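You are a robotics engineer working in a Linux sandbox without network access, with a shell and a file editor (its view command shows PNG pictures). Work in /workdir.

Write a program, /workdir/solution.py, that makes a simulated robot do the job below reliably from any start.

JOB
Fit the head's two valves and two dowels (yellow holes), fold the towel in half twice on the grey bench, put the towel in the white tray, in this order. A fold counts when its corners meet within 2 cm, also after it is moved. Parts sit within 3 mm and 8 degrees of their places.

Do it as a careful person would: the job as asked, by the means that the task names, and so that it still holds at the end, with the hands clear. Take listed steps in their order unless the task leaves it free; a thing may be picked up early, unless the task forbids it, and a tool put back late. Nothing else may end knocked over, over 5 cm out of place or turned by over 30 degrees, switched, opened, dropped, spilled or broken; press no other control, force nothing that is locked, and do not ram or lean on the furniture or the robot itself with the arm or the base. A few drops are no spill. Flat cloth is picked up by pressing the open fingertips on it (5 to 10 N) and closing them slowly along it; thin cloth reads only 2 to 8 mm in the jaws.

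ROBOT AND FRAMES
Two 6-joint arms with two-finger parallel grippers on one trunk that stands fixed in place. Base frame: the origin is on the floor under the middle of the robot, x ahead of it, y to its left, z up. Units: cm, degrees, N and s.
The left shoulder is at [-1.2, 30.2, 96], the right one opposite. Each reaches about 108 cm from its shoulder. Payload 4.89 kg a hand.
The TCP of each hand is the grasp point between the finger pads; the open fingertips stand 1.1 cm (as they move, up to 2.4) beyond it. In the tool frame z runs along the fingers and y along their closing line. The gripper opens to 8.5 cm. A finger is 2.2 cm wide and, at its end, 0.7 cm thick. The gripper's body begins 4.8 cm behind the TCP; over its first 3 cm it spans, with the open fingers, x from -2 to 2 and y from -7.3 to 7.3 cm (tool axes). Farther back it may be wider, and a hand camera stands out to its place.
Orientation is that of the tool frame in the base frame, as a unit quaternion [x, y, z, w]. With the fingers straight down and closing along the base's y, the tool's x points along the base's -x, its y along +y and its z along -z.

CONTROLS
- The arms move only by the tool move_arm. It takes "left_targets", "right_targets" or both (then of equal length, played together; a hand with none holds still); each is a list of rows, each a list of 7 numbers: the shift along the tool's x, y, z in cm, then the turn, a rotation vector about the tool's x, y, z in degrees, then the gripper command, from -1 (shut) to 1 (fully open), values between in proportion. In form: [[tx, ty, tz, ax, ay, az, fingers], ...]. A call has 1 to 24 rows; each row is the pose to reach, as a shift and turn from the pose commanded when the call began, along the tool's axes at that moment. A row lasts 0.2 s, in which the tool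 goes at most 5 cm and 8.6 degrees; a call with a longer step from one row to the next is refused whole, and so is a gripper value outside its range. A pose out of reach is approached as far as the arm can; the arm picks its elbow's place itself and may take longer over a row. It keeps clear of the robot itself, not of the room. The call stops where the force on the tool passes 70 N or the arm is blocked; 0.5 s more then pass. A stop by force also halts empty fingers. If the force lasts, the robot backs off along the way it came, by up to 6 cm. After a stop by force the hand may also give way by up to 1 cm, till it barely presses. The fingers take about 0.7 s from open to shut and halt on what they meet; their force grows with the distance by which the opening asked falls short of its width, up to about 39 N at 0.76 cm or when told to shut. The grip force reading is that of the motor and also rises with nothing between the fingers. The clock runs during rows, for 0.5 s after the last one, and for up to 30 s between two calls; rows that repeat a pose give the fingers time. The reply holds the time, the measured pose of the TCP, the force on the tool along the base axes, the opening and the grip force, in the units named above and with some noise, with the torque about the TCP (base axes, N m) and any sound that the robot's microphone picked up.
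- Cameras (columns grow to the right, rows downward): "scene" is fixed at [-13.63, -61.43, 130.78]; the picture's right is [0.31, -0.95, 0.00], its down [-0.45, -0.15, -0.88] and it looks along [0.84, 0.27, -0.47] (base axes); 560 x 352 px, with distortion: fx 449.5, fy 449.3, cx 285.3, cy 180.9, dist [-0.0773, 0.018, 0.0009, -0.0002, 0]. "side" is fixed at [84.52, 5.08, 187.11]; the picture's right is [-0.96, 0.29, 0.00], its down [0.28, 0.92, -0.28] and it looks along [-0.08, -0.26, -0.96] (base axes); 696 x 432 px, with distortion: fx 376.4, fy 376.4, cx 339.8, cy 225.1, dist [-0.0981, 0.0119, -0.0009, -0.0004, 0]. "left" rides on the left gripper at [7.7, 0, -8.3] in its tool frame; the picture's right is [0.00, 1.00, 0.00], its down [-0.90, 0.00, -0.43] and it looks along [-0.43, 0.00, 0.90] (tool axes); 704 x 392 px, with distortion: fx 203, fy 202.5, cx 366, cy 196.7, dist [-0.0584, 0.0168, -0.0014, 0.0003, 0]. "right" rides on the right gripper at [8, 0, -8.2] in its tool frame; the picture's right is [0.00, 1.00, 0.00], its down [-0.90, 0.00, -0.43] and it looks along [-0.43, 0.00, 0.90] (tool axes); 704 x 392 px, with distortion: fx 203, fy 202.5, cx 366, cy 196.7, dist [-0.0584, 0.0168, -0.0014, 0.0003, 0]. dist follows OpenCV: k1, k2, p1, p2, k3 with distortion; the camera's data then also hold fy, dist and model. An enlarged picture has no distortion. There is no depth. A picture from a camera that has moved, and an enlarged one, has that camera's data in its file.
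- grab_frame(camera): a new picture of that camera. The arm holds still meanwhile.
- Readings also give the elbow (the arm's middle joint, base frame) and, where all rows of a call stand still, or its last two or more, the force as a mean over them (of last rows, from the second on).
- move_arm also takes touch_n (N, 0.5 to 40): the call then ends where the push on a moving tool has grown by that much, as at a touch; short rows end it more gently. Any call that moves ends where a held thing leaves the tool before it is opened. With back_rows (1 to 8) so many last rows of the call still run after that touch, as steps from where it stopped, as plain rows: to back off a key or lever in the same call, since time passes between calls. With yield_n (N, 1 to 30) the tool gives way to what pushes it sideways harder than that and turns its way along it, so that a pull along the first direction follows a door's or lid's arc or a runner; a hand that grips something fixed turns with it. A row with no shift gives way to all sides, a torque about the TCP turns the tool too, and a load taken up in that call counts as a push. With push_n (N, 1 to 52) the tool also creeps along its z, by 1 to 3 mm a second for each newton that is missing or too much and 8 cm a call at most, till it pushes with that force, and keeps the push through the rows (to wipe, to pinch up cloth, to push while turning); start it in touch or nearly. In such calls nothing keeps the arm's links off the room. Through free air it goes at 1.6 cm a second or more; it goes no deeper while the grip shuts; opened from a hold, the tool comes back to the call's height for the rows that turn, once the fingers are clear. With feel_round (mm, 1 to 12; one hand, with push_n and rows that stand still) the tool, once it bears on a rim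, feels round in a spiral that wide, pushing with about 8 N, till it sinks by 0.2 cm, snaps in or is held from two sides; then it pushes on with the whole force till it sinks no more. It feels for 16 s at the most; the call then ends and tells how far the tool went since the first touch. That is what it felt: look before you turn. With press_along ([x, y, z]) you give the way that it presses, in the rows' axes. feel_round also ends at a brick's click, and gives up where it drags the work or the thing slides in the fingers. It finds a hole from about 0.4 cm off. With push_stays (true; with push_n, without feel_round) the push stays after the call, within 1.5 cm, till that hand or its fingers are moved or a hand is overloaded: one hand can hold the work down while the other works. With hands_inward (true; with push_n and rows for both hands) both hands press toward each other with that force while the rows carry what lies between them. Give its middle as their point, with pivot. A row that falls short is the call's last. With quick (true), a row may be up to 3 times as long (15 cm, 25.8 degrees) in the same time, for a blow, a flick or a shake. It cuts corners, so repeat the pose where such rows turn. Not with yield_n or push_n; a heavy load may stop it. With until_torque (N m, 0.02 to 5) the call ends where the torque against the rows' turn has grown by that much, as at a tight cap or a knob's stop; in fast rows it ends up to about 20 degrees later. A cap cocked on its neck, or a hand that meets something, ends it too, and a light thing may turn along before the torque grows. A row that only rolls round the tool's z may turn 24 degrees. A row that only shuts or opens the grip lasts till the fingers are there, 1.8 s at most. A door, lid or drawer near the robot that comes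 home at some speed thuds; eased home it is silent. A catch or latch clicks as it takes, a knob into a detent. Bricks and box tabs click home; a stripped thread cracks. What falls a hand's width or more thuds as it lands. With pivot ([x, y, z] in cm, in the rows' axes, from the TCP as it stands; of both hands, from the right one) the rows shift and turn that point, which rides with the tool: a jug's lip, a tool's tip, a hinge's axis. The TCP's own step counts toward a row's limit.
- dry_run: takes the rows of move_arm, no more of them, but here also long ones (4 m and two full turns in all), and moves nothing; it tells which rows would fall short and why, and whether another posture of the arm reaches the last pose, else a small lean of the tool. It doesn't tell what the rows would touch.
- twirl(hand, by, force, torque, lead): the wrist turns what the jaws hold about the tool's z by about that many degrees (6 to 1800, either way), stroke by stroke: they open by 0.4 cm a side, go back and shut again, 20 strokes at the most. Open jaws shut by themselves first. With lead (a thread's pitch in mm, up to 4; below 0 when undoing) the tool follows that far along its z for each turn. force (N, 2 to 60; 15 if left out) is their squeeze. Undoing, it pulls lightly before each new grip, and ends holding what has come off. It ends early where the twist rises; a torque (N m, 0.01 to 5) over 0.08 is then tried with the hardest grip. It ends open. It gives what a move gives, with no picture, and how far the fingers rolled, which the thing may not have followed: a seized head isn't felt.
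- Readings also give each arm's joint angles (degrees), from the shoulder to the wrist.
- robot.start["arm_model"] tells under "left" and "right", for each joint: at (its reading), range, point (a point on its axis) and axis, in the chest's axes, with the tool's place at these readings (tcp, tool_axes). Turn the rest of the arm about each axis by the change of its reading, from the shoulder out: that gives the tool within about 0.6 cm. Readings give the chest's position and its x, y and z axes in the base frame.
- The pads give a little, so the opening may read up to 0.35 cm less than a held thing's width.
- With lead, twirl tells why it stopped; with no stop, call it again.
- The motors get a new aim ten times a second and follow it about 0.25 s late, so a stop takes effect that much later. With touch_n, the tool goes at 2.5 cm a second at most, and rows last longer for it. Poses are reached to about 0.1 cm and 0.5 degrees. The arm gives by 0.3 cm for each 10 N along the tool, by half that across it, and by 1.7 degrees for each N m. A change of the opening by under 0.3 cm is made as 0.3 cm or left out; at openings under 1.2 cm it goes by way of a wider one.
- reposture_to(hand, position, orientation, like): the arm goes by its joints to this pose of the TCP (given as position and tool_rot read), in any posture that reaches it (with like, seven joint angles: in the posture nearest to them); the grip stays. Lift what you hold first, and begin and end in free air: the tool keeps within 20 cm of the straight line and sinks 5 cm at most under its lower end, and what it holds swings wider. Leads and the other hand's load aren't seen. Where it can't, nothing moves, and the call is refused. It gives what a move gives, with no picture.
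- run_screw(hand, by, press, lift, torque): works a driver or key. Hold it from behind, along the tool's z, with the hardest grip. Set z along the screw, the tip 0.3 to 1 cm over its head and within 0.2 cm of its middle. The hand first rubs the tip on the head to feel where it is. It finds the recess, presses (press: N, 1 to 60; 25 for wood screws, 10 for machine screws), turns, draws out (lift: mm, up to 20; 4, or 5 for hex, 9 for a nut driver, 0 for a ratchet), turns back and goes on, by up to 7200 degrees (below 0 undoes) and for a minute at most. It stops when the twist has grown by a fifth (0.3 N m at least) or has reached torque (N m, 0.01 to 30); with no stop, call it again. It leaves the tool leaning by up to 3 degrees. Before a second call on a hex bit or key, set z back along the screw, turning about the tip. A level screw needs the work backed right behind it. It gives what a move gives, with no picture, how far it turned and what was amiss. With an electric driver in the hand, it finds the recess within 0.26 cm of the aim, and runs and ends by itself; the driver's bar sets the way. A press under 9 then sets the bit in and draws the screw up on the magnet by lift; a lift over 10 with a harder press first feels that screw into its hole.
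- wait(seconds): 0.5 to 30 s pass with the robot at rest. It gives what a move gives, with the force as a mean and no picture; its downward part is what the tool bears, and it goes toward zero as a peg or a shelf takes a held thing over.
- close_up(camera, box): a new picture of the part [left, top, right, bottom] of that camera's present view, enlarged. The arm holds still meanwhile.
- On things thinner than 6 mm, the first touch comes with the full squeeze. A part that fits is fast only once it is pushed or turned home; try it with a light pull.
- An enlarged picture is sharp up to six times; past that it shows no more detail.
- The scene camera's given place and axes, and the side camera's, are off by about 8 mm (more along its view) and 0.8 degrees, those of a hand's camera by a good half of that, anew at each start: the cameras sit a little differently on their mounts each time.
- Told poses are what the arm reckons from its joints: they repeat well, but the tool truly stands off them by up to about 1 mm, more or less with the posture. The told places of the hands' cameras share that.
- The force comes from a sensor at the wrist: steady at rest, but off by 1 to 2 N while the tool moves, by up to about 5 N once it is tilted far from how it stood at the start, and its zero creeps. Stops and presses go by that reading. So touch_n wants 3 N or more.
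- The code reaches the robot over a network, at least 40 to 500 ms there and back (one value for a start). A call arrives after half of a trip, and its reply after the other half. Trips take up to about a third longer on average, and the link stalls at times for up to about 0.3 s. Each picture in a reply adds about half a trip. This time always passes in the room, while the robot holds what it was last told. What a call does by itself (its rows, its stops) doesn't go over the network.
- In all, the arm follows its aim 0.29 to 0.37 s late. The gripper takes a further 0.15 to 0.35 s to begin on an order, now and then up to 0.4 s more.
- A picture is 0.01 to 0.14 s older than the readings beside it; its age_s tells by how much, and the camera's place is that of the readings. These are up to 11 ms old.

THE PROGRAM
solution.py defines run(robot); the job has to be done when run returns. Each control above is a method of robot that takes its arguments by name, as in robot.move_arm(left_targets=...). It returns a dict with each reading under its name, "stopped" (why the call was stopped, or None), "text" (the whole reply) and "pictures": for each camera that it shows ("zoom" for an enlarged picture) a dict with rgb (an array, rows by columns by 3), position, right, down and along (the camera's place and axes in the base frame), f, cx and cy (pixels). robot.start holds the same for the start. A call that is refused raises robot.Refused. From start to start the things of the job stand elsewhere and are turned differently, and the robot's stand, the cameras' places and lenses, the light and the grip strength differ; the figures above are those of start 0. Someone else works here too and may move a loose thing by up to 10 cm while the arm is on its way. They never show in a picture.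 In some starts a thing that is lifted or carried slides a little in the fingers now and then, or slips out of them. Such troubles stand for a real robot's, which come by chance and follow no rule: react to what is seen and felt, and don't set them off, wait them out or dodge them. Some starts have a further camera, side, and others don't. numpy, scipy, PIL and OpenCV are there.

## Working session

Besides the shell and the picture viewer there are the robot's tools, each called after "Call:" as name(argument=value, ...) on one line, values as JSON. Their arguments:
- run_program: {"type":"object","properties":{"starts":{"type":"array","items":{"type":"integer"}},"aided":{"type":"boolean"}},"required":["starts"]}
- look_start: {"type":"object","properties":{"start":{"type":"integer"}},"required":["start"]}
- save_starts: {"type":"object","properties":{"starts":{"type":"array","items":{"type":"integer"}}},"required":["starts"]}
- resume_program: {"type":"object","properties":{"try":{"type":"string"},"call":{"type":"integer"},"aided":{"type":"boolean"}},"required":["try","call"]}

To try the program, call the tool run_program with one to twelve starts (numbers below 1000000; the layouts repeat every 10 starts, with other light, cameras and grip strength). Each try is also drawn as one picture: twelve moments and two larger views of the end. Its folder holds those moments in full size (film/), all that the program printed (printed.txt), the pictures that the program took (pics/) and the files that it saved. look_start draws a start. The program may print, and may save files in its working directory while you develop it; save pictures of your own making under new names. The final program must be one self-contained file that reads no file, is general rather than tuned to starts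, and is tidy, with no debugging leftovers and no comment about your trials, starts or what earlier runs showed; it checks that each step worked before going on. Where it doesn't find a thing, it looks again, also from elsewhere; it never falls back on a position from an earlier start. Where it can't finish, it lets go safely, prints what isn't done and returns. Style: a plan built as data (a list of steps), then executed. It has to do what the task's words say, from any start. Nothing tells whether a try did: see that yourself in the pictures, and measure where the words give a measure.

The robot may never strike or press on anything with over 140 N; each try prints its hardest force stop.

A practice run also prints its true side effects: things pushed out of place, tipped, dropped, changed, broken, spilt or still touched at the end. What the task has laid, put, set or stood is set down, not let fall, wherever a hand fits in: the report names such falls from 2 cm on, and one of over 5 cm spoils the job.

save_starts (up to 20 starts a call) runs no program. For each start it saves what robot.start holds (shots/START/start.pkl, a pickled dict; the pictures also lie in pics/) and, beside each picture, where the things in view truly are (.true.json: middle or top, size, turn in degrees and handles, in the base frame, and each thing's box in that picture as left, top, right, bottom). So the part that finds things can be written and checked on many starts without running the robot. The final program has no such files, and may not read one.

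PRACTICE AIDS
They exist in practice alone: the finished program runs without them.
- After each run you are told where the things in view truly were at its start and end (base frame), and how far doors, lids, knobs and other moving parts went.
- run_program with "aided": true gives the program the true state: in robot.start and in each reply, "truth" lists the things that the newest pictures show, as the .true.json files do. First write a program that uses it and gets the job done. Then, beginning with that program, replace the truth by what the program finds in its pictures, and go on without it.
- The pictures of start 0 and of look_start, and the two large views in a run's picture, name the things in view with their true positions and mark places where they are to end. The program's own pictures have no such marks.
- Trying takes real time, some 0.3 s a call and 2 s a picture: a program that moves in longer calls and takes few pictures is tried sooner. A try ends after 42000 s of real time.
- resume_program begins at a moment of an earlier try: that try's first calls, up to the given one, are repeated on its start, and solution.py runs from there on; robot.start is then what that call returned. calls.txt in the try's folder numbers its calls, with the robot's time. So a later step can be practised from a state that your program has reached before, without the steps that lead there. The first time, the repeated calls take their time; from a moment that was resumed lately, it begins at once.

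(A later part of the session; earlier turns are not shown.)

```bash
cd /workdir && ls && wc -l src/*.py && ls runs 2>/dev/null | tail -20
```

```text
__pycache__
build.sh
dev
pics
runs
shots
solution.py
src
start0
   115 src/10_geometry.py
   134 src/20_arm.py
    74 src/30_view.py
   251 src/40_rig.py
   124 src/50_head.py
    79 src/52_boxes.py
   148 src/54_parts.py
   129 src/56_scene.py
   389 src/60_fitting.py
   110 src/70_cloth.py
   240 src/80_folding.py
   370 src/84_towel.py
    61 src/90_plan.py
  2224 total
054_start33
055_start42
055_start43
055_start44
055_start45
056_start44
057_start42
058_start42
059_start42
060_start42
061_start44
062_start44
063_start44
064_start44
065_start44
066_start44
067_start46
067_start47
067_start48
067_start49
```

```bash
cd /workdir && cat src/70_cloth.py src/80_folding.py
```

```text
# ---------------------------------------------------------------- finding the towel

TOWEL_LENGTH, TOWEL_WIDTH = 41.2, 29.4
CLOTH = BENCH + 0.2
Corner = namedtuple("Corner", "index tip inward reach")


def fit_line(points):
    """A point on the line through some level points, and its direction from the first to the last."""
    *way, x, y = cv2.fitLine(points[:, :2].astype(np.float32), cv2.DIST_L1, 0, 0.01, 0.01)[:, 0]
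    way = at_height(way, 0.0)
    return np.array([x, y, points[0, 2]]), way * np.sign(way @ (points[-1] - points[0]))


def meeting(first, second):
    """The point in which two level lines meet."""
    return first[0] + first[1] * cross(second[0] - first[0], second[1])[2] / cross(first[1], second[1])[2]


class Outline:
    """The towel as views show it on a level: points on its outline, anticlockwise, and how rough it looks."""

    PER_CM = 4

    def __init__(self, views, level=CLOTH):
        self.chart = chart = Chart(BENCH_LOW - [8, 0], BENCH_HIGH + [0, 2], 8)
        blue = np.array([chart.draw(view, blueness(view), level) for view in views])
        self.mask = ndimage.binary_opening((blue.min(axis=0) > -0.1) & (blue.max(axis=0) > 0.1), iterations=2)
        bridge = cv2.getStructuringElement(cv2.MORPH_ELLIPSE, (2 * chart.scale + 1,) * 2)
        lines = outlines(cv2.morphologyEx(self.mask.astype(np.uint8), cv2.MORPH_CLOSE, bridge), 20 * chart.scale)
        if not lines:
            raise Setback("the towel is not to be seen")
        line = ndimage.gaussian_filter1d(chart.place(lines[0]), 1.5, axis=0, mode="wrap")
        self.openness = cv2.contourArea(line.astype(np.float32)) / (TOWEL_LENGTH * TOWEL_WIDTH)
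        run = np.r_[0, np.cumsum(np.linalg.norm(np.diff(line, axis=0), axis=1))]
        even = np.arange(0, run[-1], 1 / self.PER_CM)
        self.points = at_height(np.transpose([np.interp(even, run, values) for values in line.T]), level)
        self.middle = self.points.mean(axis=0)
        slopes = []
        for view in views:
            shade = chart.draw(view, np.log(view.smooth(0.6) + 12), level)
            slopes.append(np.mean([ndimage.gaussian_gradient_magnitude(shade[..., k], 1.5) for k in range(3)], axis=0))
        slope = chart.scale * np.average(slopes, axis=0, weights=ndimage.minimum_filter(blue > 0.9, (1, 7, 7)) + 1e-4)
        self.slope = np.where(self.mask, slope, 1.0)

    def stretch(self, index, start, end):
        """The outline's points from start to end, in cm after a point of it."""
        return self.points[(index + np.arange(int(start * self.PER_CM), int(end * self.PER_CM) + 1)) % len(self.points)]

    def run(self, first, second, way):
        """How far it is along the outline from one corner to another, anticlockwise (1) or clockwise (-1)."""
        return way * (second.index - first.index) % len(self.points) / self.PER_CM

    def straight_edge(self, corner, way):
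        """The direction and length of the edge from a corner, if it runs straight up to a sharp end."""
        points = self.stretch(corner.index, *sorted((way, way * 48)))[::way] - corner.tip
        point, along = fit_line(points[:14 * self.PER_CM])
        inward = way * cross(UP, along)
        ends = [points[np.argmax(points @ inward > off)] @ along for off in (1.5, 3.0)]
        return (along, min(ends)) if min(ends) > 16 and np.ptp(ends) < 2.0 and abs(point @ inward) < 0.8 else None

    def extreme(self, toward):
        return self.points[np.argmax(self.points @ heading(toward))]

    def squared(self, tip, outward):
        """Where a corner that points this way would lie if it were neither curled nor round."""
        near = self.points[np.linalg.norm(self.points - tip, axis=1) < 9] - tip
        return tip + sum((near @ heading(outward + side)).max() * heading(outward + side) for side in (-45, 45))

    def quadrangle(self, facing):
        """The four corners of a folded towel, anticlockwise, first those of the side that faces about this way."""
        yaw = facing + wrap(4 * (cv2.minAreaRect(self.points[:, :2].astype(np.float32))[2] - facing)) / 4
        ends = [np.argmax(self.points @ heading(yaw + angle)) for angle in (-45, 45, 135, 225)]
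        runs = (np.roll(ends, -1) - ends) % len(self.points) / self.PER_CM
        sides = [fit_line(self.stretch(end, 0.05 * run, 0.95 * run + 0.25)) for end, run in zip(ends, runs)]
        return np.array([meeting(sides[k - 1], sides[k]) for k in range(4)])

    def still_in(self, view):
        """Whether a later view shows cloth wherever this outline has it."""
        marks = self.chart.draw(view, blueness(view), self.middle[2])[ndimage.binary_erosion(self.mask, iterations=8)]
        note("still", None, (marks < -0.5).sum() / 64, (marks > 0.5).sum() / 64)
        return (marks < -0.5).sum() < 12 * self.chart.scale ** 2

    def roughness(self, places):
        cells = self.chart.cell(np.reshape(places, (-1, 3))).T[::-1]
        return np.minimum(ndimage.map_coordinates(self.slope, cells, order=1, cval=1.0), 1.0)

    def rumpled(self):
        """The area of the edges and creases that show over 2 cm inside the outline."""
        inside = ndimage.distance_transform_edt(self.mask) > 2 * self.chart.scale
        return (self.slope[inside] > 0.3).sum() / self.chart.scale ** 2

    def corners(self):
        """The square corners, each with how far the cloth lies flat from it, the flattest first."""
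        ahead, behind = (np.roll(self.points, way * 2 * self.PER_CM, axis=0) - self.points for way in (-1, 1))
        bend = np.degrees(np.arctan2(np.cross(ahead, behind)[:, 2], -(ahead * behind).sum(axis=1)))
        found = []
        for index in np.flatnonzero((bend > 55) & (bend == ndimage.maximum_filter1d(bend, 17, mode="wrap"))):
            before, after = fit_line(self.stretch(index, -4, -0.75)), fit_line(self.stretch(index, 0.75, 4))
            if abs(angle_between(before[1], after[1]) - 90) > 20:
                continue
            tip, inward = meeting(before, after), bearing(after[1] - before[1])
            ways = np.array([heading(inward + angle) for angle in range(-24, 25, 4)])
            reach = next(reach for reach in np.arange(2.0, 99.0, 0.25)
                         if self.roughness(tip + reach * ways).mean() > 0.22)
            if length(tip - self.points[index]) < 0.8:
                found.append(Corner(index, tip, inward, reach))
        return sorted(found, key=lambda corner: -corner.reach)



# ---------------------------------------------------------------- handling cloth

FRONT = BENCH_LOW[0]
SIDES = {RIGHT: -1, LEFT: 1}
PINCH_OPENING, PINCH_INSET, PINCH_HEM = 4.0, 2.8, 5.7
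EDGE_GAP = 0.45
TAKING_LEAN, LAYING_LEAN, TOED_IN = 58, 55, 98
WRIST_STEPS = np.array([*itertools.product((0, -5, 5, -12, 12), (0, -5, 5, -12, 12), (0,)),
                        *itertools.product((0, -8, 8), (0,), (-12, 12))], float)


def pinch_poses(rig, spots, opening, twists):
    """The most upright poses in which the hands pinch with a level closing line, or None.

    Each spot is a place and the bearing, across the closing line, on which the camera is wished.
    """
    options = []
    for hand, (place, outward) in spots.items():
        arm, things, found = rig.arms[hand], rig.surroundings(hand, ["bench", *spots]), []
        place = np.r_[np.clip(place[:2], BENCH_LOW + PINCH_INSET, BENCH_HIGH - PINCH_INSET), place[2]]
        for twist, pitch in itertools.product(twists, range(-35, 36, 5)):
            pose = arm.unwound(make_pose(place, pitch * heading(outward + twist), outward + twist - 180))
            if (all(arm.clearance(shifted(pose, rise * UP), opening, things) > 1.0 for rise in (2.0, 5.0, 8.0))
                    and arm.clearance(shifted(pose, 2.0 * UP), opening, [ROOM["bench"]]) > 1.2):
                cost = pitch ** 2 + (0.3 * wrap(2 * twist)) ** 2 + 200 * (abs(twist) > 90)
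                found.append((cost, pose, arm.spheres(pose, opening)))
        options.append(found)
    for choice in sorted(itertools.product(*options), key=lambda choice: sum(option[0] for option in choice)):
        first, last = choice[0][2], choice[-1][2]
        if first is last or (Spheres(first).distance(last[:, :3]) - last[:, 3]).min() > 4.0:
            return {hand: option[1] for hand, option in zip(spots, choice)}
    return None


def holds_cloth(rig, hand):
    return rig.asked[hand] == 0.0 and rig.opening(hand) > 0.09


def check_hold(rig, hands):
    for hand in hands:
        if rig.asked[hand] == 0.0 and not holds_cloth(rig, hand):
            raise Setback(f"the {hand} hand has lost the towel")


def open_hands(rig, hands, opening):
    rig.play({hand: [rig.pose(hand)] for hand in hands}, dict.fromkeys(hands, [opening]))


def check_catch(rig, hands):
    """Lets the towel lie unless each of the hands has caught it."""
    if not all(holds_cloth(rig, hand) for hand in hands):
        open_hands(rig, hands, 1.5)
        raise Setback("the fingers missed the towel")


def press_on(rig, outline, poses, opening):
    """Sets the open fingertips on the towel at these poses."""
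    low = {hand: shifted(pose, 1.1 * abs(axes_of(pose)[2, 0]) * UP + (tip_retreat(opening) - 1.2) * axes_of(pose)[:, 2])
           for hand, pose in poses.items()}
    order = sorted(poses, key=lambda hand: 4 * SIDES[hand] - poses[hand][0])
    if order[0] == LEFT:
        rig.travel(RIGHT, REST[RIGHT])
    for hand in order:
        rig.travel(hand, shifted(low[hand], 5.0 * UP), opening=opening)
    if RIGHT in poses and not outline.still_in(rig.look(RIGHT)):
        raise Setback("the towel has moved")
    rig.move_both({hand: [pose] for hand, pose in low.items()}, step=0.5, touch_n=5)
    for _ in range(3):
        rig.play({hand: [rig.pose(hand)] * 7 for hand in poses}, push_n=7)
        if min(rig.force(hand)[2] for hand in poses) > 5.0:
            break


def pinch_up(rig, outline, poses):
    """Presses the open fingertips on the cloth and closes them slowly."""
    press_on(rig, outline, poses, PINCH_OPENING)
    note("pressed", None, *[(h, rig.pose(h)[2] + tip_retreat(PINCH_OPENING), rig.force(h)) for h in poses])
    widths = np.linspace(PINCH_OPENING, 0.0, 5)[1:]
    rig.play({hand: [rig.pose(hand)] * len(widths) for hand in poses}, dict.fromkeys(poses, widths), push_n=7)
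    note("pinched", None, *[(h, rig.pose(h)[2], rig.force(h), rig.opening(h)) for h in poses])
    check_catch(rig, poses)


def lift_off(rig, hands):
    above = {hand: [shifted(rig.pose(hand), 4 * UP)] for hand in hands}
    if rig.move_both(above):
        rig.move_both(above)


def slide(rig, outline, place, goals, by):
    """Slides the towel under the right hand's fingertips from a place to the goals, turning it on the first leg."""
    def poses(yaw):
        return [make_pose(at_height(spot, CLOTH - tip_retreat(FULL_OPENING)), yaw=yaw + by * (spot is not place))
                for spot in (place, *goals)]

    for yaw in sorted(range(-150, 151, 15), key=lambda yaw: abs(wrap(2 * (yaw + by - 90))) + 0.2 * abs(yaw + by / 2)):
        if all(rig.arms[RIGHT].clearance(pose, FULL_OPENING, rig.surroundings(RIGHT, ["bench"])) > 1.0
               for pose in poses(yaw)):
            break
    else:
        raise Setback("the right hand has no room to slide the towel")
    press_on(rig, outline, {RIGHT: make_pose(at_height(place, CLOTH), yaw=yaw)}, FULL_OPENING)
    for pose in poses(yaw)[1:]:
        rig.move(RIGHT, np.r_[pose[:2], rig.pose(RIGHT)[2], pose[3:]], step=1.0, angle=6, push_n=8)
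    lift_off(rig, [RIGHT])


def slide_by_corners(rig, outline, corners, goals, inset):
    """Slides a left and a right corner of the towel to their goals, with a hand this far behind each."""
    def spots(left, right):
        along = unit(right - left)
        return {hand: (corner + side * 4.0 * along + inset * cross(UP, along), bearing(-side * along))
                for hand, corner, side in ((RIGHT, right, -1), (LEFT, left, 1))}

    for twist in (0, 30, -30, 90, -90):
        first, last = (pinch_poses(rig, spots(*pair), PINCH_OPENING, [twist]) for pair in (corners, goals))
        if first and last:
            break
    else:
        raise Setback("the hands have no room to slide the towel")
    note("corner slide", None, first, last)
    press_on(rig, outline, first, PINCH_OPENING)
    rig.move_both({hand: [rig.pose(hand) + last[hand] - first[hand]] for hand in first}, step=0.7, angle=4, push_n=8)
    lift_off(rig, first)


def edge_pose(place, opening, lean, yaw):
    """The pose for a grip on an edge from the front, with the lower fingertip at the place."""
    pose = make_pose(place, lean * heading(yaw - 90 * np.sign(yaw)), yaw)
    _, across, along = axes_of(pose).T
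    return shifted(pose, tip_retreat(opening) * along + opening / 2 * np.sign(across[2]) * across)


def take_overhang(rig, sides):
    """Scoops up the cloth that juts over the bench's front edge, each hand at its y and yaw, and shuts the jaws."""
    def poses(gap, z, opening):
        return {hand: edge_pose((FRONT - gap, y, z), opening, TAKING_LEAN, yaw) for hand, (y, yaw) in sides.items()}

    for hand, pose in poses(4.5, BENCH - 2.5, 7.0).items():
        rig.travel(hand, pose, opening=7.0)
    way = [poses(EDGE_GAP, BENCH - 2.5, 7.0), poses(EDGE_GAP, BENCH - 0.1, 7.0)]
    rig.move_both({hand: [pose[hand] for pose in way] for hand in sides}, step=1.0)
    widths = [*np.linspace(7.0, 0.0, 8)[1:], 0.0, 0.0, 0.0]
    rig.play({hand: [poses(EDGE_GAP, BENCH + 0.1, width)[hand] for width in widths] for hand in sides},
             dict.fromkeys(sides, widths))
    note("taken", None, *[(h, rig.force(h), rig.opening(h)) for h in sides])
    check_catch(rig, sides)


class Grasp:
    """The hands that hold the towel, both or one.

    A station is [x, y, z, ahead, span]: the place between the fingertips, the bearing that has the
    left hand on its left and the right hand on its right, and how far the hands are apart.
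    """

    def __init__(self, rig, poses=None):
        self.rig = rig
        self.poses = poses or {hand: rig.pose(hand) for hand in SIDES if holds_cloth(rig, hand)}

    @property
    def station(self):
        middle = np.mean([pose[:3] for pose in self.poses.values()], axis=0)
        across = sum(SIDES[hand] * (pose[:2] - middle[:2]) for hand, pose in self.poses.items())
        return np.array([*middle, wrap(bearing(across) - 90) if across.any() else 0.0, length(across)])

    def leaning(self, hand, poses, lean):
        """The hand's pose, changed a little if it then leans more nearly as wished or has more room."""
        rig = self.rig
        things = rig.surroundings(hand, ["bench", *poses])
        for other in poses.keys() - {hand}:
            spheres = rig.arms[other].spheres(poses[other], 2.0)
            things += [] if spheres is None else [Spheres(spheres)]
        choices = poses[hand] + np.pad(WRIST_STEPS, ((0, 0), (3, 0)))
        rooms = np.array([rig.arms[hand].clearance(pose, 2.0, things) for pose in choices])
        askew = np.hypot(0.006 * (choices[:, 3] - lean), 0.012 * choices[:, 4]) + 0.02 * np.abs(WRIST_STEPS[:, 2])
        best = np.argmin(4 * np.exp(-rooms / 1.4) + askew)
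        return choices[best], rooms[best]

    def plan(self, stations, lean=0.0):
        """The hands' poses along the stations, or None where they have no room."""
        poses, last, path = dict(self.poses), self.station, []
        for end in stations:
            count = int(np.ceil(max(length((end - last)[[0, 1, 2, 4]]) / 3, abs(end[3] - last[3]) / 10, 1)))
            for station in np.linspace(last, end, count + 1)[1:]:
                for hand in poses:
                    yaw = poses[hand][5] + station[3] - last[3]
                    yaw += np.clip(wrap(2 * (station[3] + 90 - yaw)) / 2, -6, 6)
                    place = station[:3] + SIDES[hand] * station[4] / 2 * heading(station[3] + 90)
                    poses[hand] = make_pose(place, poses[hand][3:5], yaw)
                for hand in poses:
                    poses[hand], room = self.leaning(hand, poses, lean)
                    if room < 0.8:
                        note("no room", None, hand, poses, room)
                        return None
                path.append(dict(poses))
                last = station
        return path

    def go(self, *stations, lean=0.0, step=1.5, **options):
        path = self.plan(stations, lean)
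        if path is None:
            raise Setback("the hands have no room to carry the towel")
        self.follow(*path, step=step + 0.01, **options)

    def follow(self, *path, **options):
        self.rig.move_both({hand: [poses[hand] for poses in path] for hand in self.poses}, **options)
        self.poses = {hand: self.rig.pose(hand) for hand in self.poses}
        note("at", None, self.station, *[(h, self.poses[h][3:].round(), self.rig.opening(h)) for h in self.poses])
        check_hold(self.rig, self.poses)

    def pull(self):
        self.rig.play({hand: [self.rig.pose(hand)] * 3 for hand in SIDES})
        return (self.rig.force(RIGHT) - self.rig.force(LEFT))[1] / 2

    def draw_taut(self):
        """Moves the hands apart till the cloth between them pulls, and tells their span."""
        slack, widest = self.pull(), TOWEL_WIDTH - 1.5
        for _ in range(4):
            self.go(np.r_[self.station[:4], widest], step=0.2, touch_n=3)
            if self.station[4] > widest - 0.5 or self.pull() - slack > 1.8:
                break
        note("pull", None, self.station[4])
        return self.station[4]

    def untwist(self, hand):
        """Turns a hand half round in case it holds a flap the wrong way round. Tells whether that gave more span."""
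        span, turned = self.station[4], np.r_[np.zeros(5), 180.0 * SIDES[hand]]
        self.go(self.station - [0, 0, 0, 0, 3.5])
        if any(self.rig.clearance(hand, self.poses[hand] + part * turned, 2.0) < 1.0 for part in np.linspace(0, 1, 19)):
            turned *= 0
        self.follow({**self.poses, hand: self.poses[hand] + turned})
        if self.draw_taut() > span - 0.5:
            return self.station[4] > span + 0.5
        self.follow({**self.poses, hand: self.poses[hand] - turned})
        self.draw_taut()
        return False
```

```bash
cd /workdir && cat src/84_towel.py src/90_plan.py
```

```text
# ---------------------------------------------------------------- folding the towel

TOWEL_VIEWS = (((20, -8), 0), ((0, 25), 45), ((0, 0), 150))
TURNED_PINCHES = (0, 30, -30, 60, -60, 180, 150, -150)
FROM_SIDE = 2.3
FAIRLY_OPEN = 0.37
# By the number of folds: the length of the edge to take next, the towel's depth behind that edge,
# how far behind it the fingers press to slide the towel, how far it then juts over the bench,
# and how far from the bench's front edge the opposite one should come to lie when it is trailed.
Shape = namedtuple("Shape", "edge depth press overhang trailed")
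SHAPES = (Shape(TOWEL_WIDTH, TOWEL_LENGTH, 6.0, 2.0, 6.7),
          Shape(TOWEL_LENGTH / 2, TOWEL_WIDTH, TOWEL_WIDTH / 2, 2.3, 6.4),
          Shape(TOWEL_WIDTH / 2, TOWEL_LENGTH / 2, TOWEL_LENGTH / 4, 2.2, None))


def look_at_towel(scene, place=None, level=CLOTH):
    """Notes the towel's outline as the right camera shows it from three sides."""
    rig, views = scene.rig, []
    rig.travel(LEFT, REST[LEFT])
    middle = at_height(find_heap(scene.look_round()).middle if place is None else place, BENCH)
    for lean, yaw in TOWEL_VIEWS[::1 if rig.pose(RIGHT)[5] < 75 else -1]:
        choices = [(length(more), rig.facing(RIGHT, middle, 45 - more[0] / 2, np.add(lean, more), yaw, (0.0, -0.25)))
                   for more in itertools.product(range(0, 26, 5), range(0, -41, -10))]
        rig.travel(RIGHT, rig.first_free(RIGHT, choices, FULL_OPENING, 2.0), opening=0.0)
        views.append(rig.zoom(RIGHT, middle, 26))
    scene.towel = Outline(views, level)
    tw(rig)
    return scene.towel


def corner_spot(corner, way):
    """Where to pinch at a corner for the edge that leaves it anticlockwise (1) or clockwise (-1)."""
    along, body = corner.inward - 45 * way, corner.inward + 45 * way
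    return corner.tip + FROM_SIDE * heading(along) + PINCH_INSET * heading(body), along + 180


def edge_spots(outline, corner):
    """Pairs of spots at a corner and far along an edge from it, with costs that are low on calm cloth."""
    ends = []
    for way, run in itertools.product((1, -1), range(16, 30, 2)):
        point, along = fit_line(outline.stretch(corner.index, way * run - 2, way * run + 2))
        ends.append((0.0, way, run, (point + PINCH_INSET * cross(UP, along), bearing(way * along))))
    for way, other in itertools.product((1, -1), outline.corners()):
        ends.append((0.1 + 0.04 * min(other.reach, 6), way, outline.run(corner, other, way), corner_spot(other, -way)))
    found = []
    for merit, way, run, (place, outward) in ends:
        span = length(place - corner_spot(corner, way)[0])
        if span > 11 and run < TOWEL_WIDTH + 4:
            passed = outline.stretch(corner.index, *sorted((way * 3, way * (run - 2))))
            passed = passed + np.array([0.1, 0.2, 0.3])[:, None, None] * (outline.middle - passed)
            cost = outline.roughness(circle(place, [0.5, 1.0, 1.5])).mean() + 2 * outline.roughness(passed).mean()
            found.append((cost - merit - 0.04 * span, (corner_spot(corner, way), (place, outward))))
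    return found


def front_spots(outline, corner):
    """The pair of spots at the ends of a near edge, where they would catch a flap that lies over it, and its cost."""
    way = 1 if corner.inward < 0 else -1
    straight = outline.openness > FAIRLY_OPEN and outline.straight_edge(corner, way)
    if not straight or way * straight[0][1] > -0.7:
        return []
    along, run = straight
    start, from_end = corner.tip + PINCH_INSET * way * cross(UP, along), np.clip((TOWEL_WIDTH - run) / 2, 2.0, 3.3)
    return [(-3.0, ((start + from_end * along, bearing(-along)), (start + (run - from_end) * along, bearing(along))))]


def pinch_spots(outline, doubt):
    """Spots for the hands, the best first; with doubt, chance has a say. One hand alone is the last resort."""
    pairs = [(cost - 0.2 * min(corner.reach, 8) + np.random.normal(0.0, doubt), spots)
             for corner in outline.corners()[:4]
             for cost, spots in edge_spots(outline, corner) + front_spots(outline, corner)]
    for _, spots in sorted(pairs, key=lambda pair: pair[0])[:12]:
        yield dict(zip((RIGHT, LEFT), sorted(spots, key=lambda spot: spot[0] @ heading(125))))
    for corner in outline.corners():
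        yield {RIGHT: corner_spot(corner, 1)}
    for toward in range(0, 360, 45):
        yield {RIGHT: (outline.extreme(toward) - 4.0 * heading(toward), toward + 90)}


def lane_middle(rig):
    """The y along which the towel is laid out, beside the head."""
    return max(-9.0, *(rig.obstacles[name].corners()[:, 1].max() + TOWEL_WIDTH / 2 + 3 for name in ("head", "pipe")))


def laying(y, span, hanging, lying, dip=3.0):
    """Stations that hang the towel before the bench, brush its hem over the edge and lay this much of it down."""
    way = [(-4, -2), (-4, dip), (7 + dip, dip), (5 + lying, lying - 2.5), (5.5 + lying, lying + 2)]
    return [np.array([FRONT + x, y, BENCH + hanging - down, 0.0, span]) for x, down in way]


def lifting(grasp, y, hanging):
    """Stations that bring the towel past the head and lift it clear of the bench."""
    start = grasp.station
    way = [np.r_[start[:2], max(start[2], BENCH + 10), start[3:]]]
    if start[1] < y - 15:
        way = [np.r_[start[0], passed, BENCH + 25, start[3:]] for passed in (start[1], y - 5)]
    return [*way, np.r_[FRONT + 8, y, BENCH + hanging + 4, 0.0, start[4]]]


def lay_out(rig, hanging, lay_flat=False):
    """Lifts the towel, draws it taut between the hands, trails it onto the bench and lets go of it."""
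    grasp, y = Grasp(rig), lane_middle(rig)
    if len(grasp.poses) == 1:
        hanging = np.hypot(TOWEL_LENGTH - PINCH_HEM, TOWEL_WIDTH - FROM_SIDE)
    grasp.go(*lifting(grasp, y, hanging), step=2)
    span = grasp.station[4]
    if len(grasp.poses) == 2 and grasp.draw_taut() > span + 1.6 and lay_flat:
        any(grasp.untwist(hand) for hand in SIDES)
    HOOK("hanging")
    way = laying(y, max(grasp.station[4] - 0.5, 0.0), hanging, 18, 5.0)
    grasp.go(*way[:3])
    for _ in range(5):
        hem = Outline([rig.look(next(iter(grasp.poses)))]).extreme(180)
        note("hem", None, hem)
        tw(rig)
        if hem[0] > FRONT + 0.5:
            break
        grasp.go(grasp.station + [1.5, 0, 1.5, 0, 0], step=0.7)
    grasp.go(*way[3:], np.r_[way[-1][:2], BENCH + 4.5, way[-1][3:]])
    open_hands(rig, grasp.poses, 4.0)
    grasp.go(grasp.station + [0, 0, 8, 0, 0])


def near_edge(outline):
    """The left and right corner of the spread towel's near edge."""
    if outline.openness < 0.45:
        raise Setback("the towel does not lie open")
    corners = [corner for corner in outline.corners() if not -1.2 < corner.tip[0] - FRONT < 0.3]
    note("corners", None, outline.openness, [(c.tip[:2], round(c.inward), float(c.reach)) for c in outline.corners()])
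    for left, right in itertools.permutations(corners, 2):
        edge = right.tip - left.tip
        if (min(left.reach, right.reach) > 5 and abs(length(edge) - TOWEL_WIDTH) < 1.0
                and outline.run(left, right, 1) < TOWEL_WIDTH + 3 and abs(wrap(bearing(edge) + 90)) < 45):
            return left.tip, right.tip
    raise Setback("the towel's near edge does not lie flat")


def packet(outline, shape, facing):
    """The corners of the folded towel, if it is neat and has this shape behind the side that faces this way."""
    corners = outline.quadrangle(facing)
    sides = np.roll(corners, -1, axis=0) - corners
    excess = np.linalg.norm(sides, axis=1) - [shape.edge, shape.depth] * 2
    ragged = np.max([(outline.points - corner) @ cross(unit(side), UP) for corner, side in zip(corners, sides)], axis=0)
    note("packet", None, corners[:, :2], excess, ragged.min(), ragged.max(), outline.rumpled())
    if any(excess > [0.6, 1.15] * 2) or excess.min() < -1.3 or np.abs(ragged).max() > 1.3 or outline.rumpled() > 3.0:
        raise Setback("the towel's corners do not meet")
    return corners


def check_towel(scene, folds):
    """The left and right corner of the edge to take next, if the towel lies as it should with so many folds."""
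    outline = scene.towel or look_at_towel(scene)
    scene.folds = None
    corners = packet(outline, SHAPES[folds], scene.facing) if folds else near_edge(outline)
    scene.folds = folds
    return corners[:2]


def spread(scene):
    """Pinches the towel at a corner and far along its edge, and lays it out so that the opposite edge lies flat."""
    rig, outline = scene.rig, scene.towel or look_at_towel(scene)
    for name in ("loose", "towel"):
        rig.obstacles.pop(name, None)
    scene.towel, scene.spreads = None, scene.spreads + 1
    y, hanging = lane_middle(rig), TOWEL_LENGTH - PINCH_HEM
    for spots in pinch_spots(outline, np.clip(0.3 * (scene.spreads - 3), 0.0, 0.8)):
        poses = pinch_poses(rig, spots, PINCH_OPENING, TURNED_PINCHES)
        note("spots", None, spots, poses)
        grasp = poses and Grasp(rig, poses)
        if grasp and grasp.plan(lifting(grasp, y, hanging)):
            break
    else:
        raise Setback("the hands cannot get at the towel")
    pinch_up(rig, outline, poses)
    lay_out(rig, hanging, outline.openness > FAIRLY_OPEN)
    look_at_towel(scene, (72.0, y))
    check_towel(scene, 0)
    scene.spreads = 0


def edge_to_take(scene, folds):
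    if scene.folds != folds:
        raise Undone("the towel has to be laid out anew")
    return check_towel(scene, folds)


def take_edge(scene, left, right, grips):
    """Slides the edge between two corners over the bench's front edge and grips it, each hand at its y and yaw."""
    rig, outline, shape = scene.rig, scene.towel, SHAPES[scene.folds]
    y, inward = lane_middle(rig), wrap(bearing(right - left) + 90)
    scene.towel = None
    if scene.folds:
        goals = [(FRONT + 17, y + 2)] * (abs(inward) > 25) + [(FRONT - shape.overhang + shape.press, y)]
        slide(rig, outline, (left + right) / 2 + shape.press * heading(inward), goals, -inward)
    else:
        goals = [(FRONT - shape.overhang, y + side * length(right - left) / 2) for side in (1, -1)]
        slide_by_corners(rig, outline, (left, right), at_height(goals, CLOTH), shape.press)
    scene.facing = 180
    take_overhang(rig, {hand: (y + aside, yaw) for hand, (aside, yaw) in grips.items()})
    HOOK("taken")
    scene.folds = None


def edge_poses(left, right, span, inset, height):
    """The hands' poses over the edge between two corners."""
    along = heading(bearing(right - left))
    middle = at_height((left + right) / 2 + inset * cross(UP, along), BENCH + height)
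    return {hand: edge_pose(middle - side * span / 2 * along, 0.0, LAYING_LEAN, -side * TOED_IN)
            for hand, side in SIDES.items()}


def align_left_camera(rig, left, right):
    """Corrects the left camera's place by a corner that the right one has measured."""
    rig.travel(RIGHT, REST[RIGHT])
    rig.travel(LEFT, edge_poses(left, right, TOWEL_WIDTH - 2 * FROM_SIDE, 6.5, 7.0)[LEFT], opening=0.0)
    view = rig.look(LEFT)
    outline, outward = Outline([view]), bearing(left - right) + 45
    error = left - outline.squared(outline.extreme(outward), outward)
    if length(error) < 2.0:
        rig.mounts[LEFT][:3] += error @ view.axes
    rig.travel(LEFT, REST[LEFT])
    note("left mount", None, rig.mounts[LEFT])


def lower_corners(rig):
    """The left and right corner of the edge that lies below the hands."""
    left, right = (Outline([rig.look(hand)]) for hand in (LEFT, RIGHT))
    tips = left.extreme(135), right.extreme(225)
    outward = bearing(tips[0] - tips[1]) + 90
    return np.array([left.squared(tips[0], outward - 45), right.squared(tips[1], outward + 45)])


def bend(grasp, shape, span, earlier):
    """Trails the hanging towel onto the bench and turns back over it where that bends it in its middle.

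    Gives the corners of the edge that then lies below the hands, or None if it does not lie well.
    """
    rig, y, held = grasp.rig, lane_middle(grasp.rig), shape.overhang - EDGE_GAP
    way = laying(y, span, shape.depth - held, shape.depth / 2)
    grasp.go(grasp.station + [3, 0, 10, 0, 0], way[0] + [6, 0, 0, 0, 0], *way[:2], lean=25)
    grasp.go(*way[2:4], lean=25, step=1.0)
    outline = Outline([rig.look(RIGHT)])
    ahead = outline.squared(outline.extreme(225), 225)[0] - FRONT - shape.trailed
    note("ahead", None, ahead)
    if abs(ahead) > 4.5:
        return None
    expected = at_height([(FRONT + 5 + ahead - earlier, y + side * shape.edge / 2) for side in (1, -1)], CLOTH)
    grasp.go(way[4] + [ahead - earlier, 0, 0, 0, 0], lean=25, step=1.0)
    grasp.follow(edge_poses(*expected, span, held + 5.5, 7.0), step=1.0)
    tips = lower_corners(rig)
    note("tips", None, tips)
    tw(rig)
    return tips if np.abs(tips - expected).max() < 6.0 and abs(length(tips[0] - tips[1]) - shape.edge) < 2.0 else None


def turn_over(rig, folds, span):
    """Lays the held towel's lower edge down and the held edge onto it. Gives the corners that then meet.

    Where the lower edge is drawn away as the upper one comes, the towel is bent anew, with an earlier turn.
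    """
    grasp, shape, earlier = Grasp(rig), SHAPES[folds], 0.0
    inset = shape.overhang - EDGE_GAP + 0.1 + 0.25 * folds
    for allowed in (1.0, 1.2, 1.5, 1.8):
        tips = bend(grasp, shape, span, earlier)
        if tips is None:
            continue
        grasp.follow(edge_poses(*tips, span, inset + 1.4, 3.0), edge_poses(*tips, span, inset, 1.5), step=0.5)
        nearest = [Outline([rig.look(hand)]).extreme(180)[0] for hand in (LEFT, RIGHT)]
        drawn = np.clip(tips[:, 0] - nearest, 0, 3).mean()
        note("drawn", None, drawn)
        tw(rig)
        if drawn < allowed:
            break
        earlier += 1.0
    else:
        raise Setback("the towel's lower edge does not lie where it should")
    open_hands(rig, SIDES, 1.3)
    grasp.follow(*({hand: shifted(pose, back) for hand, pose in grasp.poses.items()}
                   for back in ((-4, 0, 0.5), (-7, 0, 5))), step=0.7)
    return tips


def fold(scene, folds):
    """Takes an edge of the towel that has so many folds, and brings it onto the opposite one."""
    left, right = edge_to_take(scene, folds)
    if not folds:
        align_left_camera(scene.rig, left, right)
    span = length(right - left) - 2 * FROM_SIDE
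    take_edge(scene, left, right, {hand: (side * span / 2, -side * TOED_IN) for hand, side in SIDES.items()})
    tips = turn_over(scene.rig, folds, span)
    scene.facing = 90
    look_at_towel(scene, tips.mean(axis=0) + [SHAPES[folds].depth / 4, 0, 0])
    check_towel(scene, folds + 1)


# ---------------------------------------------------------------- putting the towel away

CARRIED = SHAPES[2].depth - SHAPES[2].overhang + EDGE_GAP
OFF_MIDDLE = 1.4
TRAILING = ((-26, 1.2), (-16, 1.8), (-11, 3.3), (-6.5, 6.0), (-2, 9.85))


def over_tray(rig, beyond, height):
    """The pose of the carrying hand this far past the tray's left rim and above its floor."""
    tray = rig.obstacles["tray"]
    ahead = wrap(2 * (tray.yaw + 90)) / 2
    place = tray.middle + (TRAY_SIZE[0] / 2 - beyond) * heading(ahead + 90) + (0.3 + min(beyond + 5, 0) / 4) * heading(ahead)
    place[2] = BENCH + Tray.FLOOR + height
    choices = [(tilt + 3 * abs(toe), make_pose(place, tilt * heading(ahead - 90) + toe * heading(ahead), ahead))
               for tilt in range(-10, 41, 5) for toe in range(-16, 25, 2)]
    return rig.first_free(RIGHT, choices, 2.0, min(1.5, height / 3))


def carry(rig, poses, step):
    rig.move(RIGHT, *poses, step=step)
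    note("carry", None, poses[-1], rig.opening(RIGHT))
    check_hold(rig, [RIGHT])


def bring_to_rim(rig):
    """Trails the hanging towel up to the tray's left rim, anew if the tray is no longer where it was."""
    for _ in range(3):
        carry(rig, [over_tray(rig, -28, CARRIED + 3)], 1.3)
        carry(rig, [over_tray(rig, beyond, CARRIED - down) for beyond, down in TRAILING], 1.0)
        tray = rig.obstacles["tray"]
        shown = Edges([rig.look(RIGHT)], tray.middle, 0.2).agreement(tray)
        note("tray", None, shown)
        if sorted(shown)[1] > 0.2:
            return
        views = []
        for beyond in (-2, 7, 16):
            carry(rig, [over_tray(rig, beyond, CARRIED + 10)], 1.3)
            views.append(rig.look(RIGHT))
        rig.obstacles["tray"] = find_tray(views) or tray
        note("refound", None, tray.middle, rig.obstacles["tray"].middle, rig.obstacles["tray"].yaw)
    raise Setback("the tray is not to be seen")


def stow(scene):
    """Takes the folded towel by its short closed side and draws it over the rim into the tray."""
    rig, end = scene.rig, (TRAY_SIZE[0] - SHAPES[2].depth) / 2 + CARRIED - 1.5
    take_edge(scene, *edge_to_take(scene, 2), {RIGHT: (-OFF_MIDDLE, -90)})
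    peeling = (((1, 0, 2), 25), ((4, 0, 5), 0), ((12, 0, CARRIED - 3), 0), ((12, 0, CARRIED + 4), 0))
    carry(rig, [make_pose(rig.pose(RIGHT)[:3] + shift, (lean, 0), -90) for shift, lean in peeling], 1.3)
    bring_to_rim(rig)
    carry(rig, [over_tray(rig, *spot) for spot in ((2, 9), (6, 9), (9.5, 7), (13, 5), (17, 3.4), (end, 1.8))], 1.0)
    rig.grip(RIGHT, 1.6)
    carry(rig, [over_tray(rig, *spot) for spot in ((end + 1, 3), (end + 2, 3.5), (end + 2, 8))], 0.7)
    tray = rig.obstacles["tray"]
    corners = packet(look_at_towel(scene, tray.middle, CLOTH + Tray.FLOOR + 0.4), SHAPES[2], -90)
    if (np.abs((corners - tray.middle) @ tray.axes) > tray.half).any():
        raise Setback("the towel does not lie within the tray")


def put_towel_down(scene):
    """Gets the hands clear after a setback, and lays the towel on the bench if they still hold it."""
    rig = scene.rig
    rig.stand(RIGHT, 3)
    free = [hand for hand in (LEFT, RIGHT) if not holds_cloth(rig, hand)]
    for hand in free:
        for _ in range(2):
            if rig.pose(hand)[2] < BENCH + 4:
                rig.shift(hand, 2.0 * UP - 5.0 * axes_of(rig.pose(hand))[:, 2], step=1.0)
        if len(free) == 1:
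            rig.travel(hand, REST[hand])
    if len(free) < 2:
        scene.towel = scene.folds = None
        lay_out(rig, TOWEL_LENGTH - 2.0)


# ---------------------------------------------------------------- the plan

Step = namedtuple("Step", "name action recovery tries")
PLAN = [Step("set the first valve into its guide", set_valve, back_off, 9),
        Step("press the first valve home", press_home, back_off, 5),
        Step("set the second valve into its guide", set_valve, back_off, 9),
        Step("press the second valve home", press_home, back_off, 5),
        Step("set the first dowel into its hole", set_dowel, back_off, 6),
        Step("press the first dowel home", press_home, back_off, 5),
        Step("set the second dowel into its hole", set_dowel, back_off, 6),
        Step("press the second dowel home", press_home, back_off, 5),
        Step("spread the towel", spread, put_towel_down, 16),
        Step("fold the towel in half", functools.partial(fold, folds=0), put_towel_down, 14),
        Step("fold the towel in half again", functools.partial(fold, folds=1), put_towel_down, 10),
        Step("put the towel in the tray", stow, put_towel_down, 7)]


def attempt(scene, name, action):
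    """Runs an action, and gives what went wrong in it, or None."""
    try:
        action(scene)
    except (Setback, scene.rig.robot.Refused, ValueError, LookupError, cv2.error) as setback:
        print(f"{name}: {setback}")
        note("SETBACK", None, repr(setback), trace(setback))
        return setback
    return None


def execute(scene, plan):
    """Goes through the steps, again where one fails and back where one is undone. Gives those that are not done."""
    index, tries = 0, [step.tries for step in plan]
    while index < len(plan) and tries[index] > 0:
        step = plan[index]
        tries[index] -= 1
        note("STEP " + step.name)
        setback = attempt(scene, step.name, step.action)
        if setback is None:
            index += 1
            continue
        index -= isinstance(setback, Undone)
        for _ in range(3):
            if attempt(scene, "get clear", step.recovery) is None:
                break
    return plan[index:]


def rest(scene):
    """Lays down a part that is still in the fingers, and takes the hands away from the bench."""
    if scene.held():
        lay_aside(scene)
    for hand, pose in REST.items():
        scene.rig.travel(hand, pose)


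def run(robot):
    scene = Scene(Rig(robot))
    attempt(scene, "make room", lambda scene: scene.rig.travel(LEFT, REST[LEFT]))
    left_over = execute(scene, PLAN)
    attempt(scene, "clear the hands", rest)
    for step in left_over:
        print("not done:", step.name)
```

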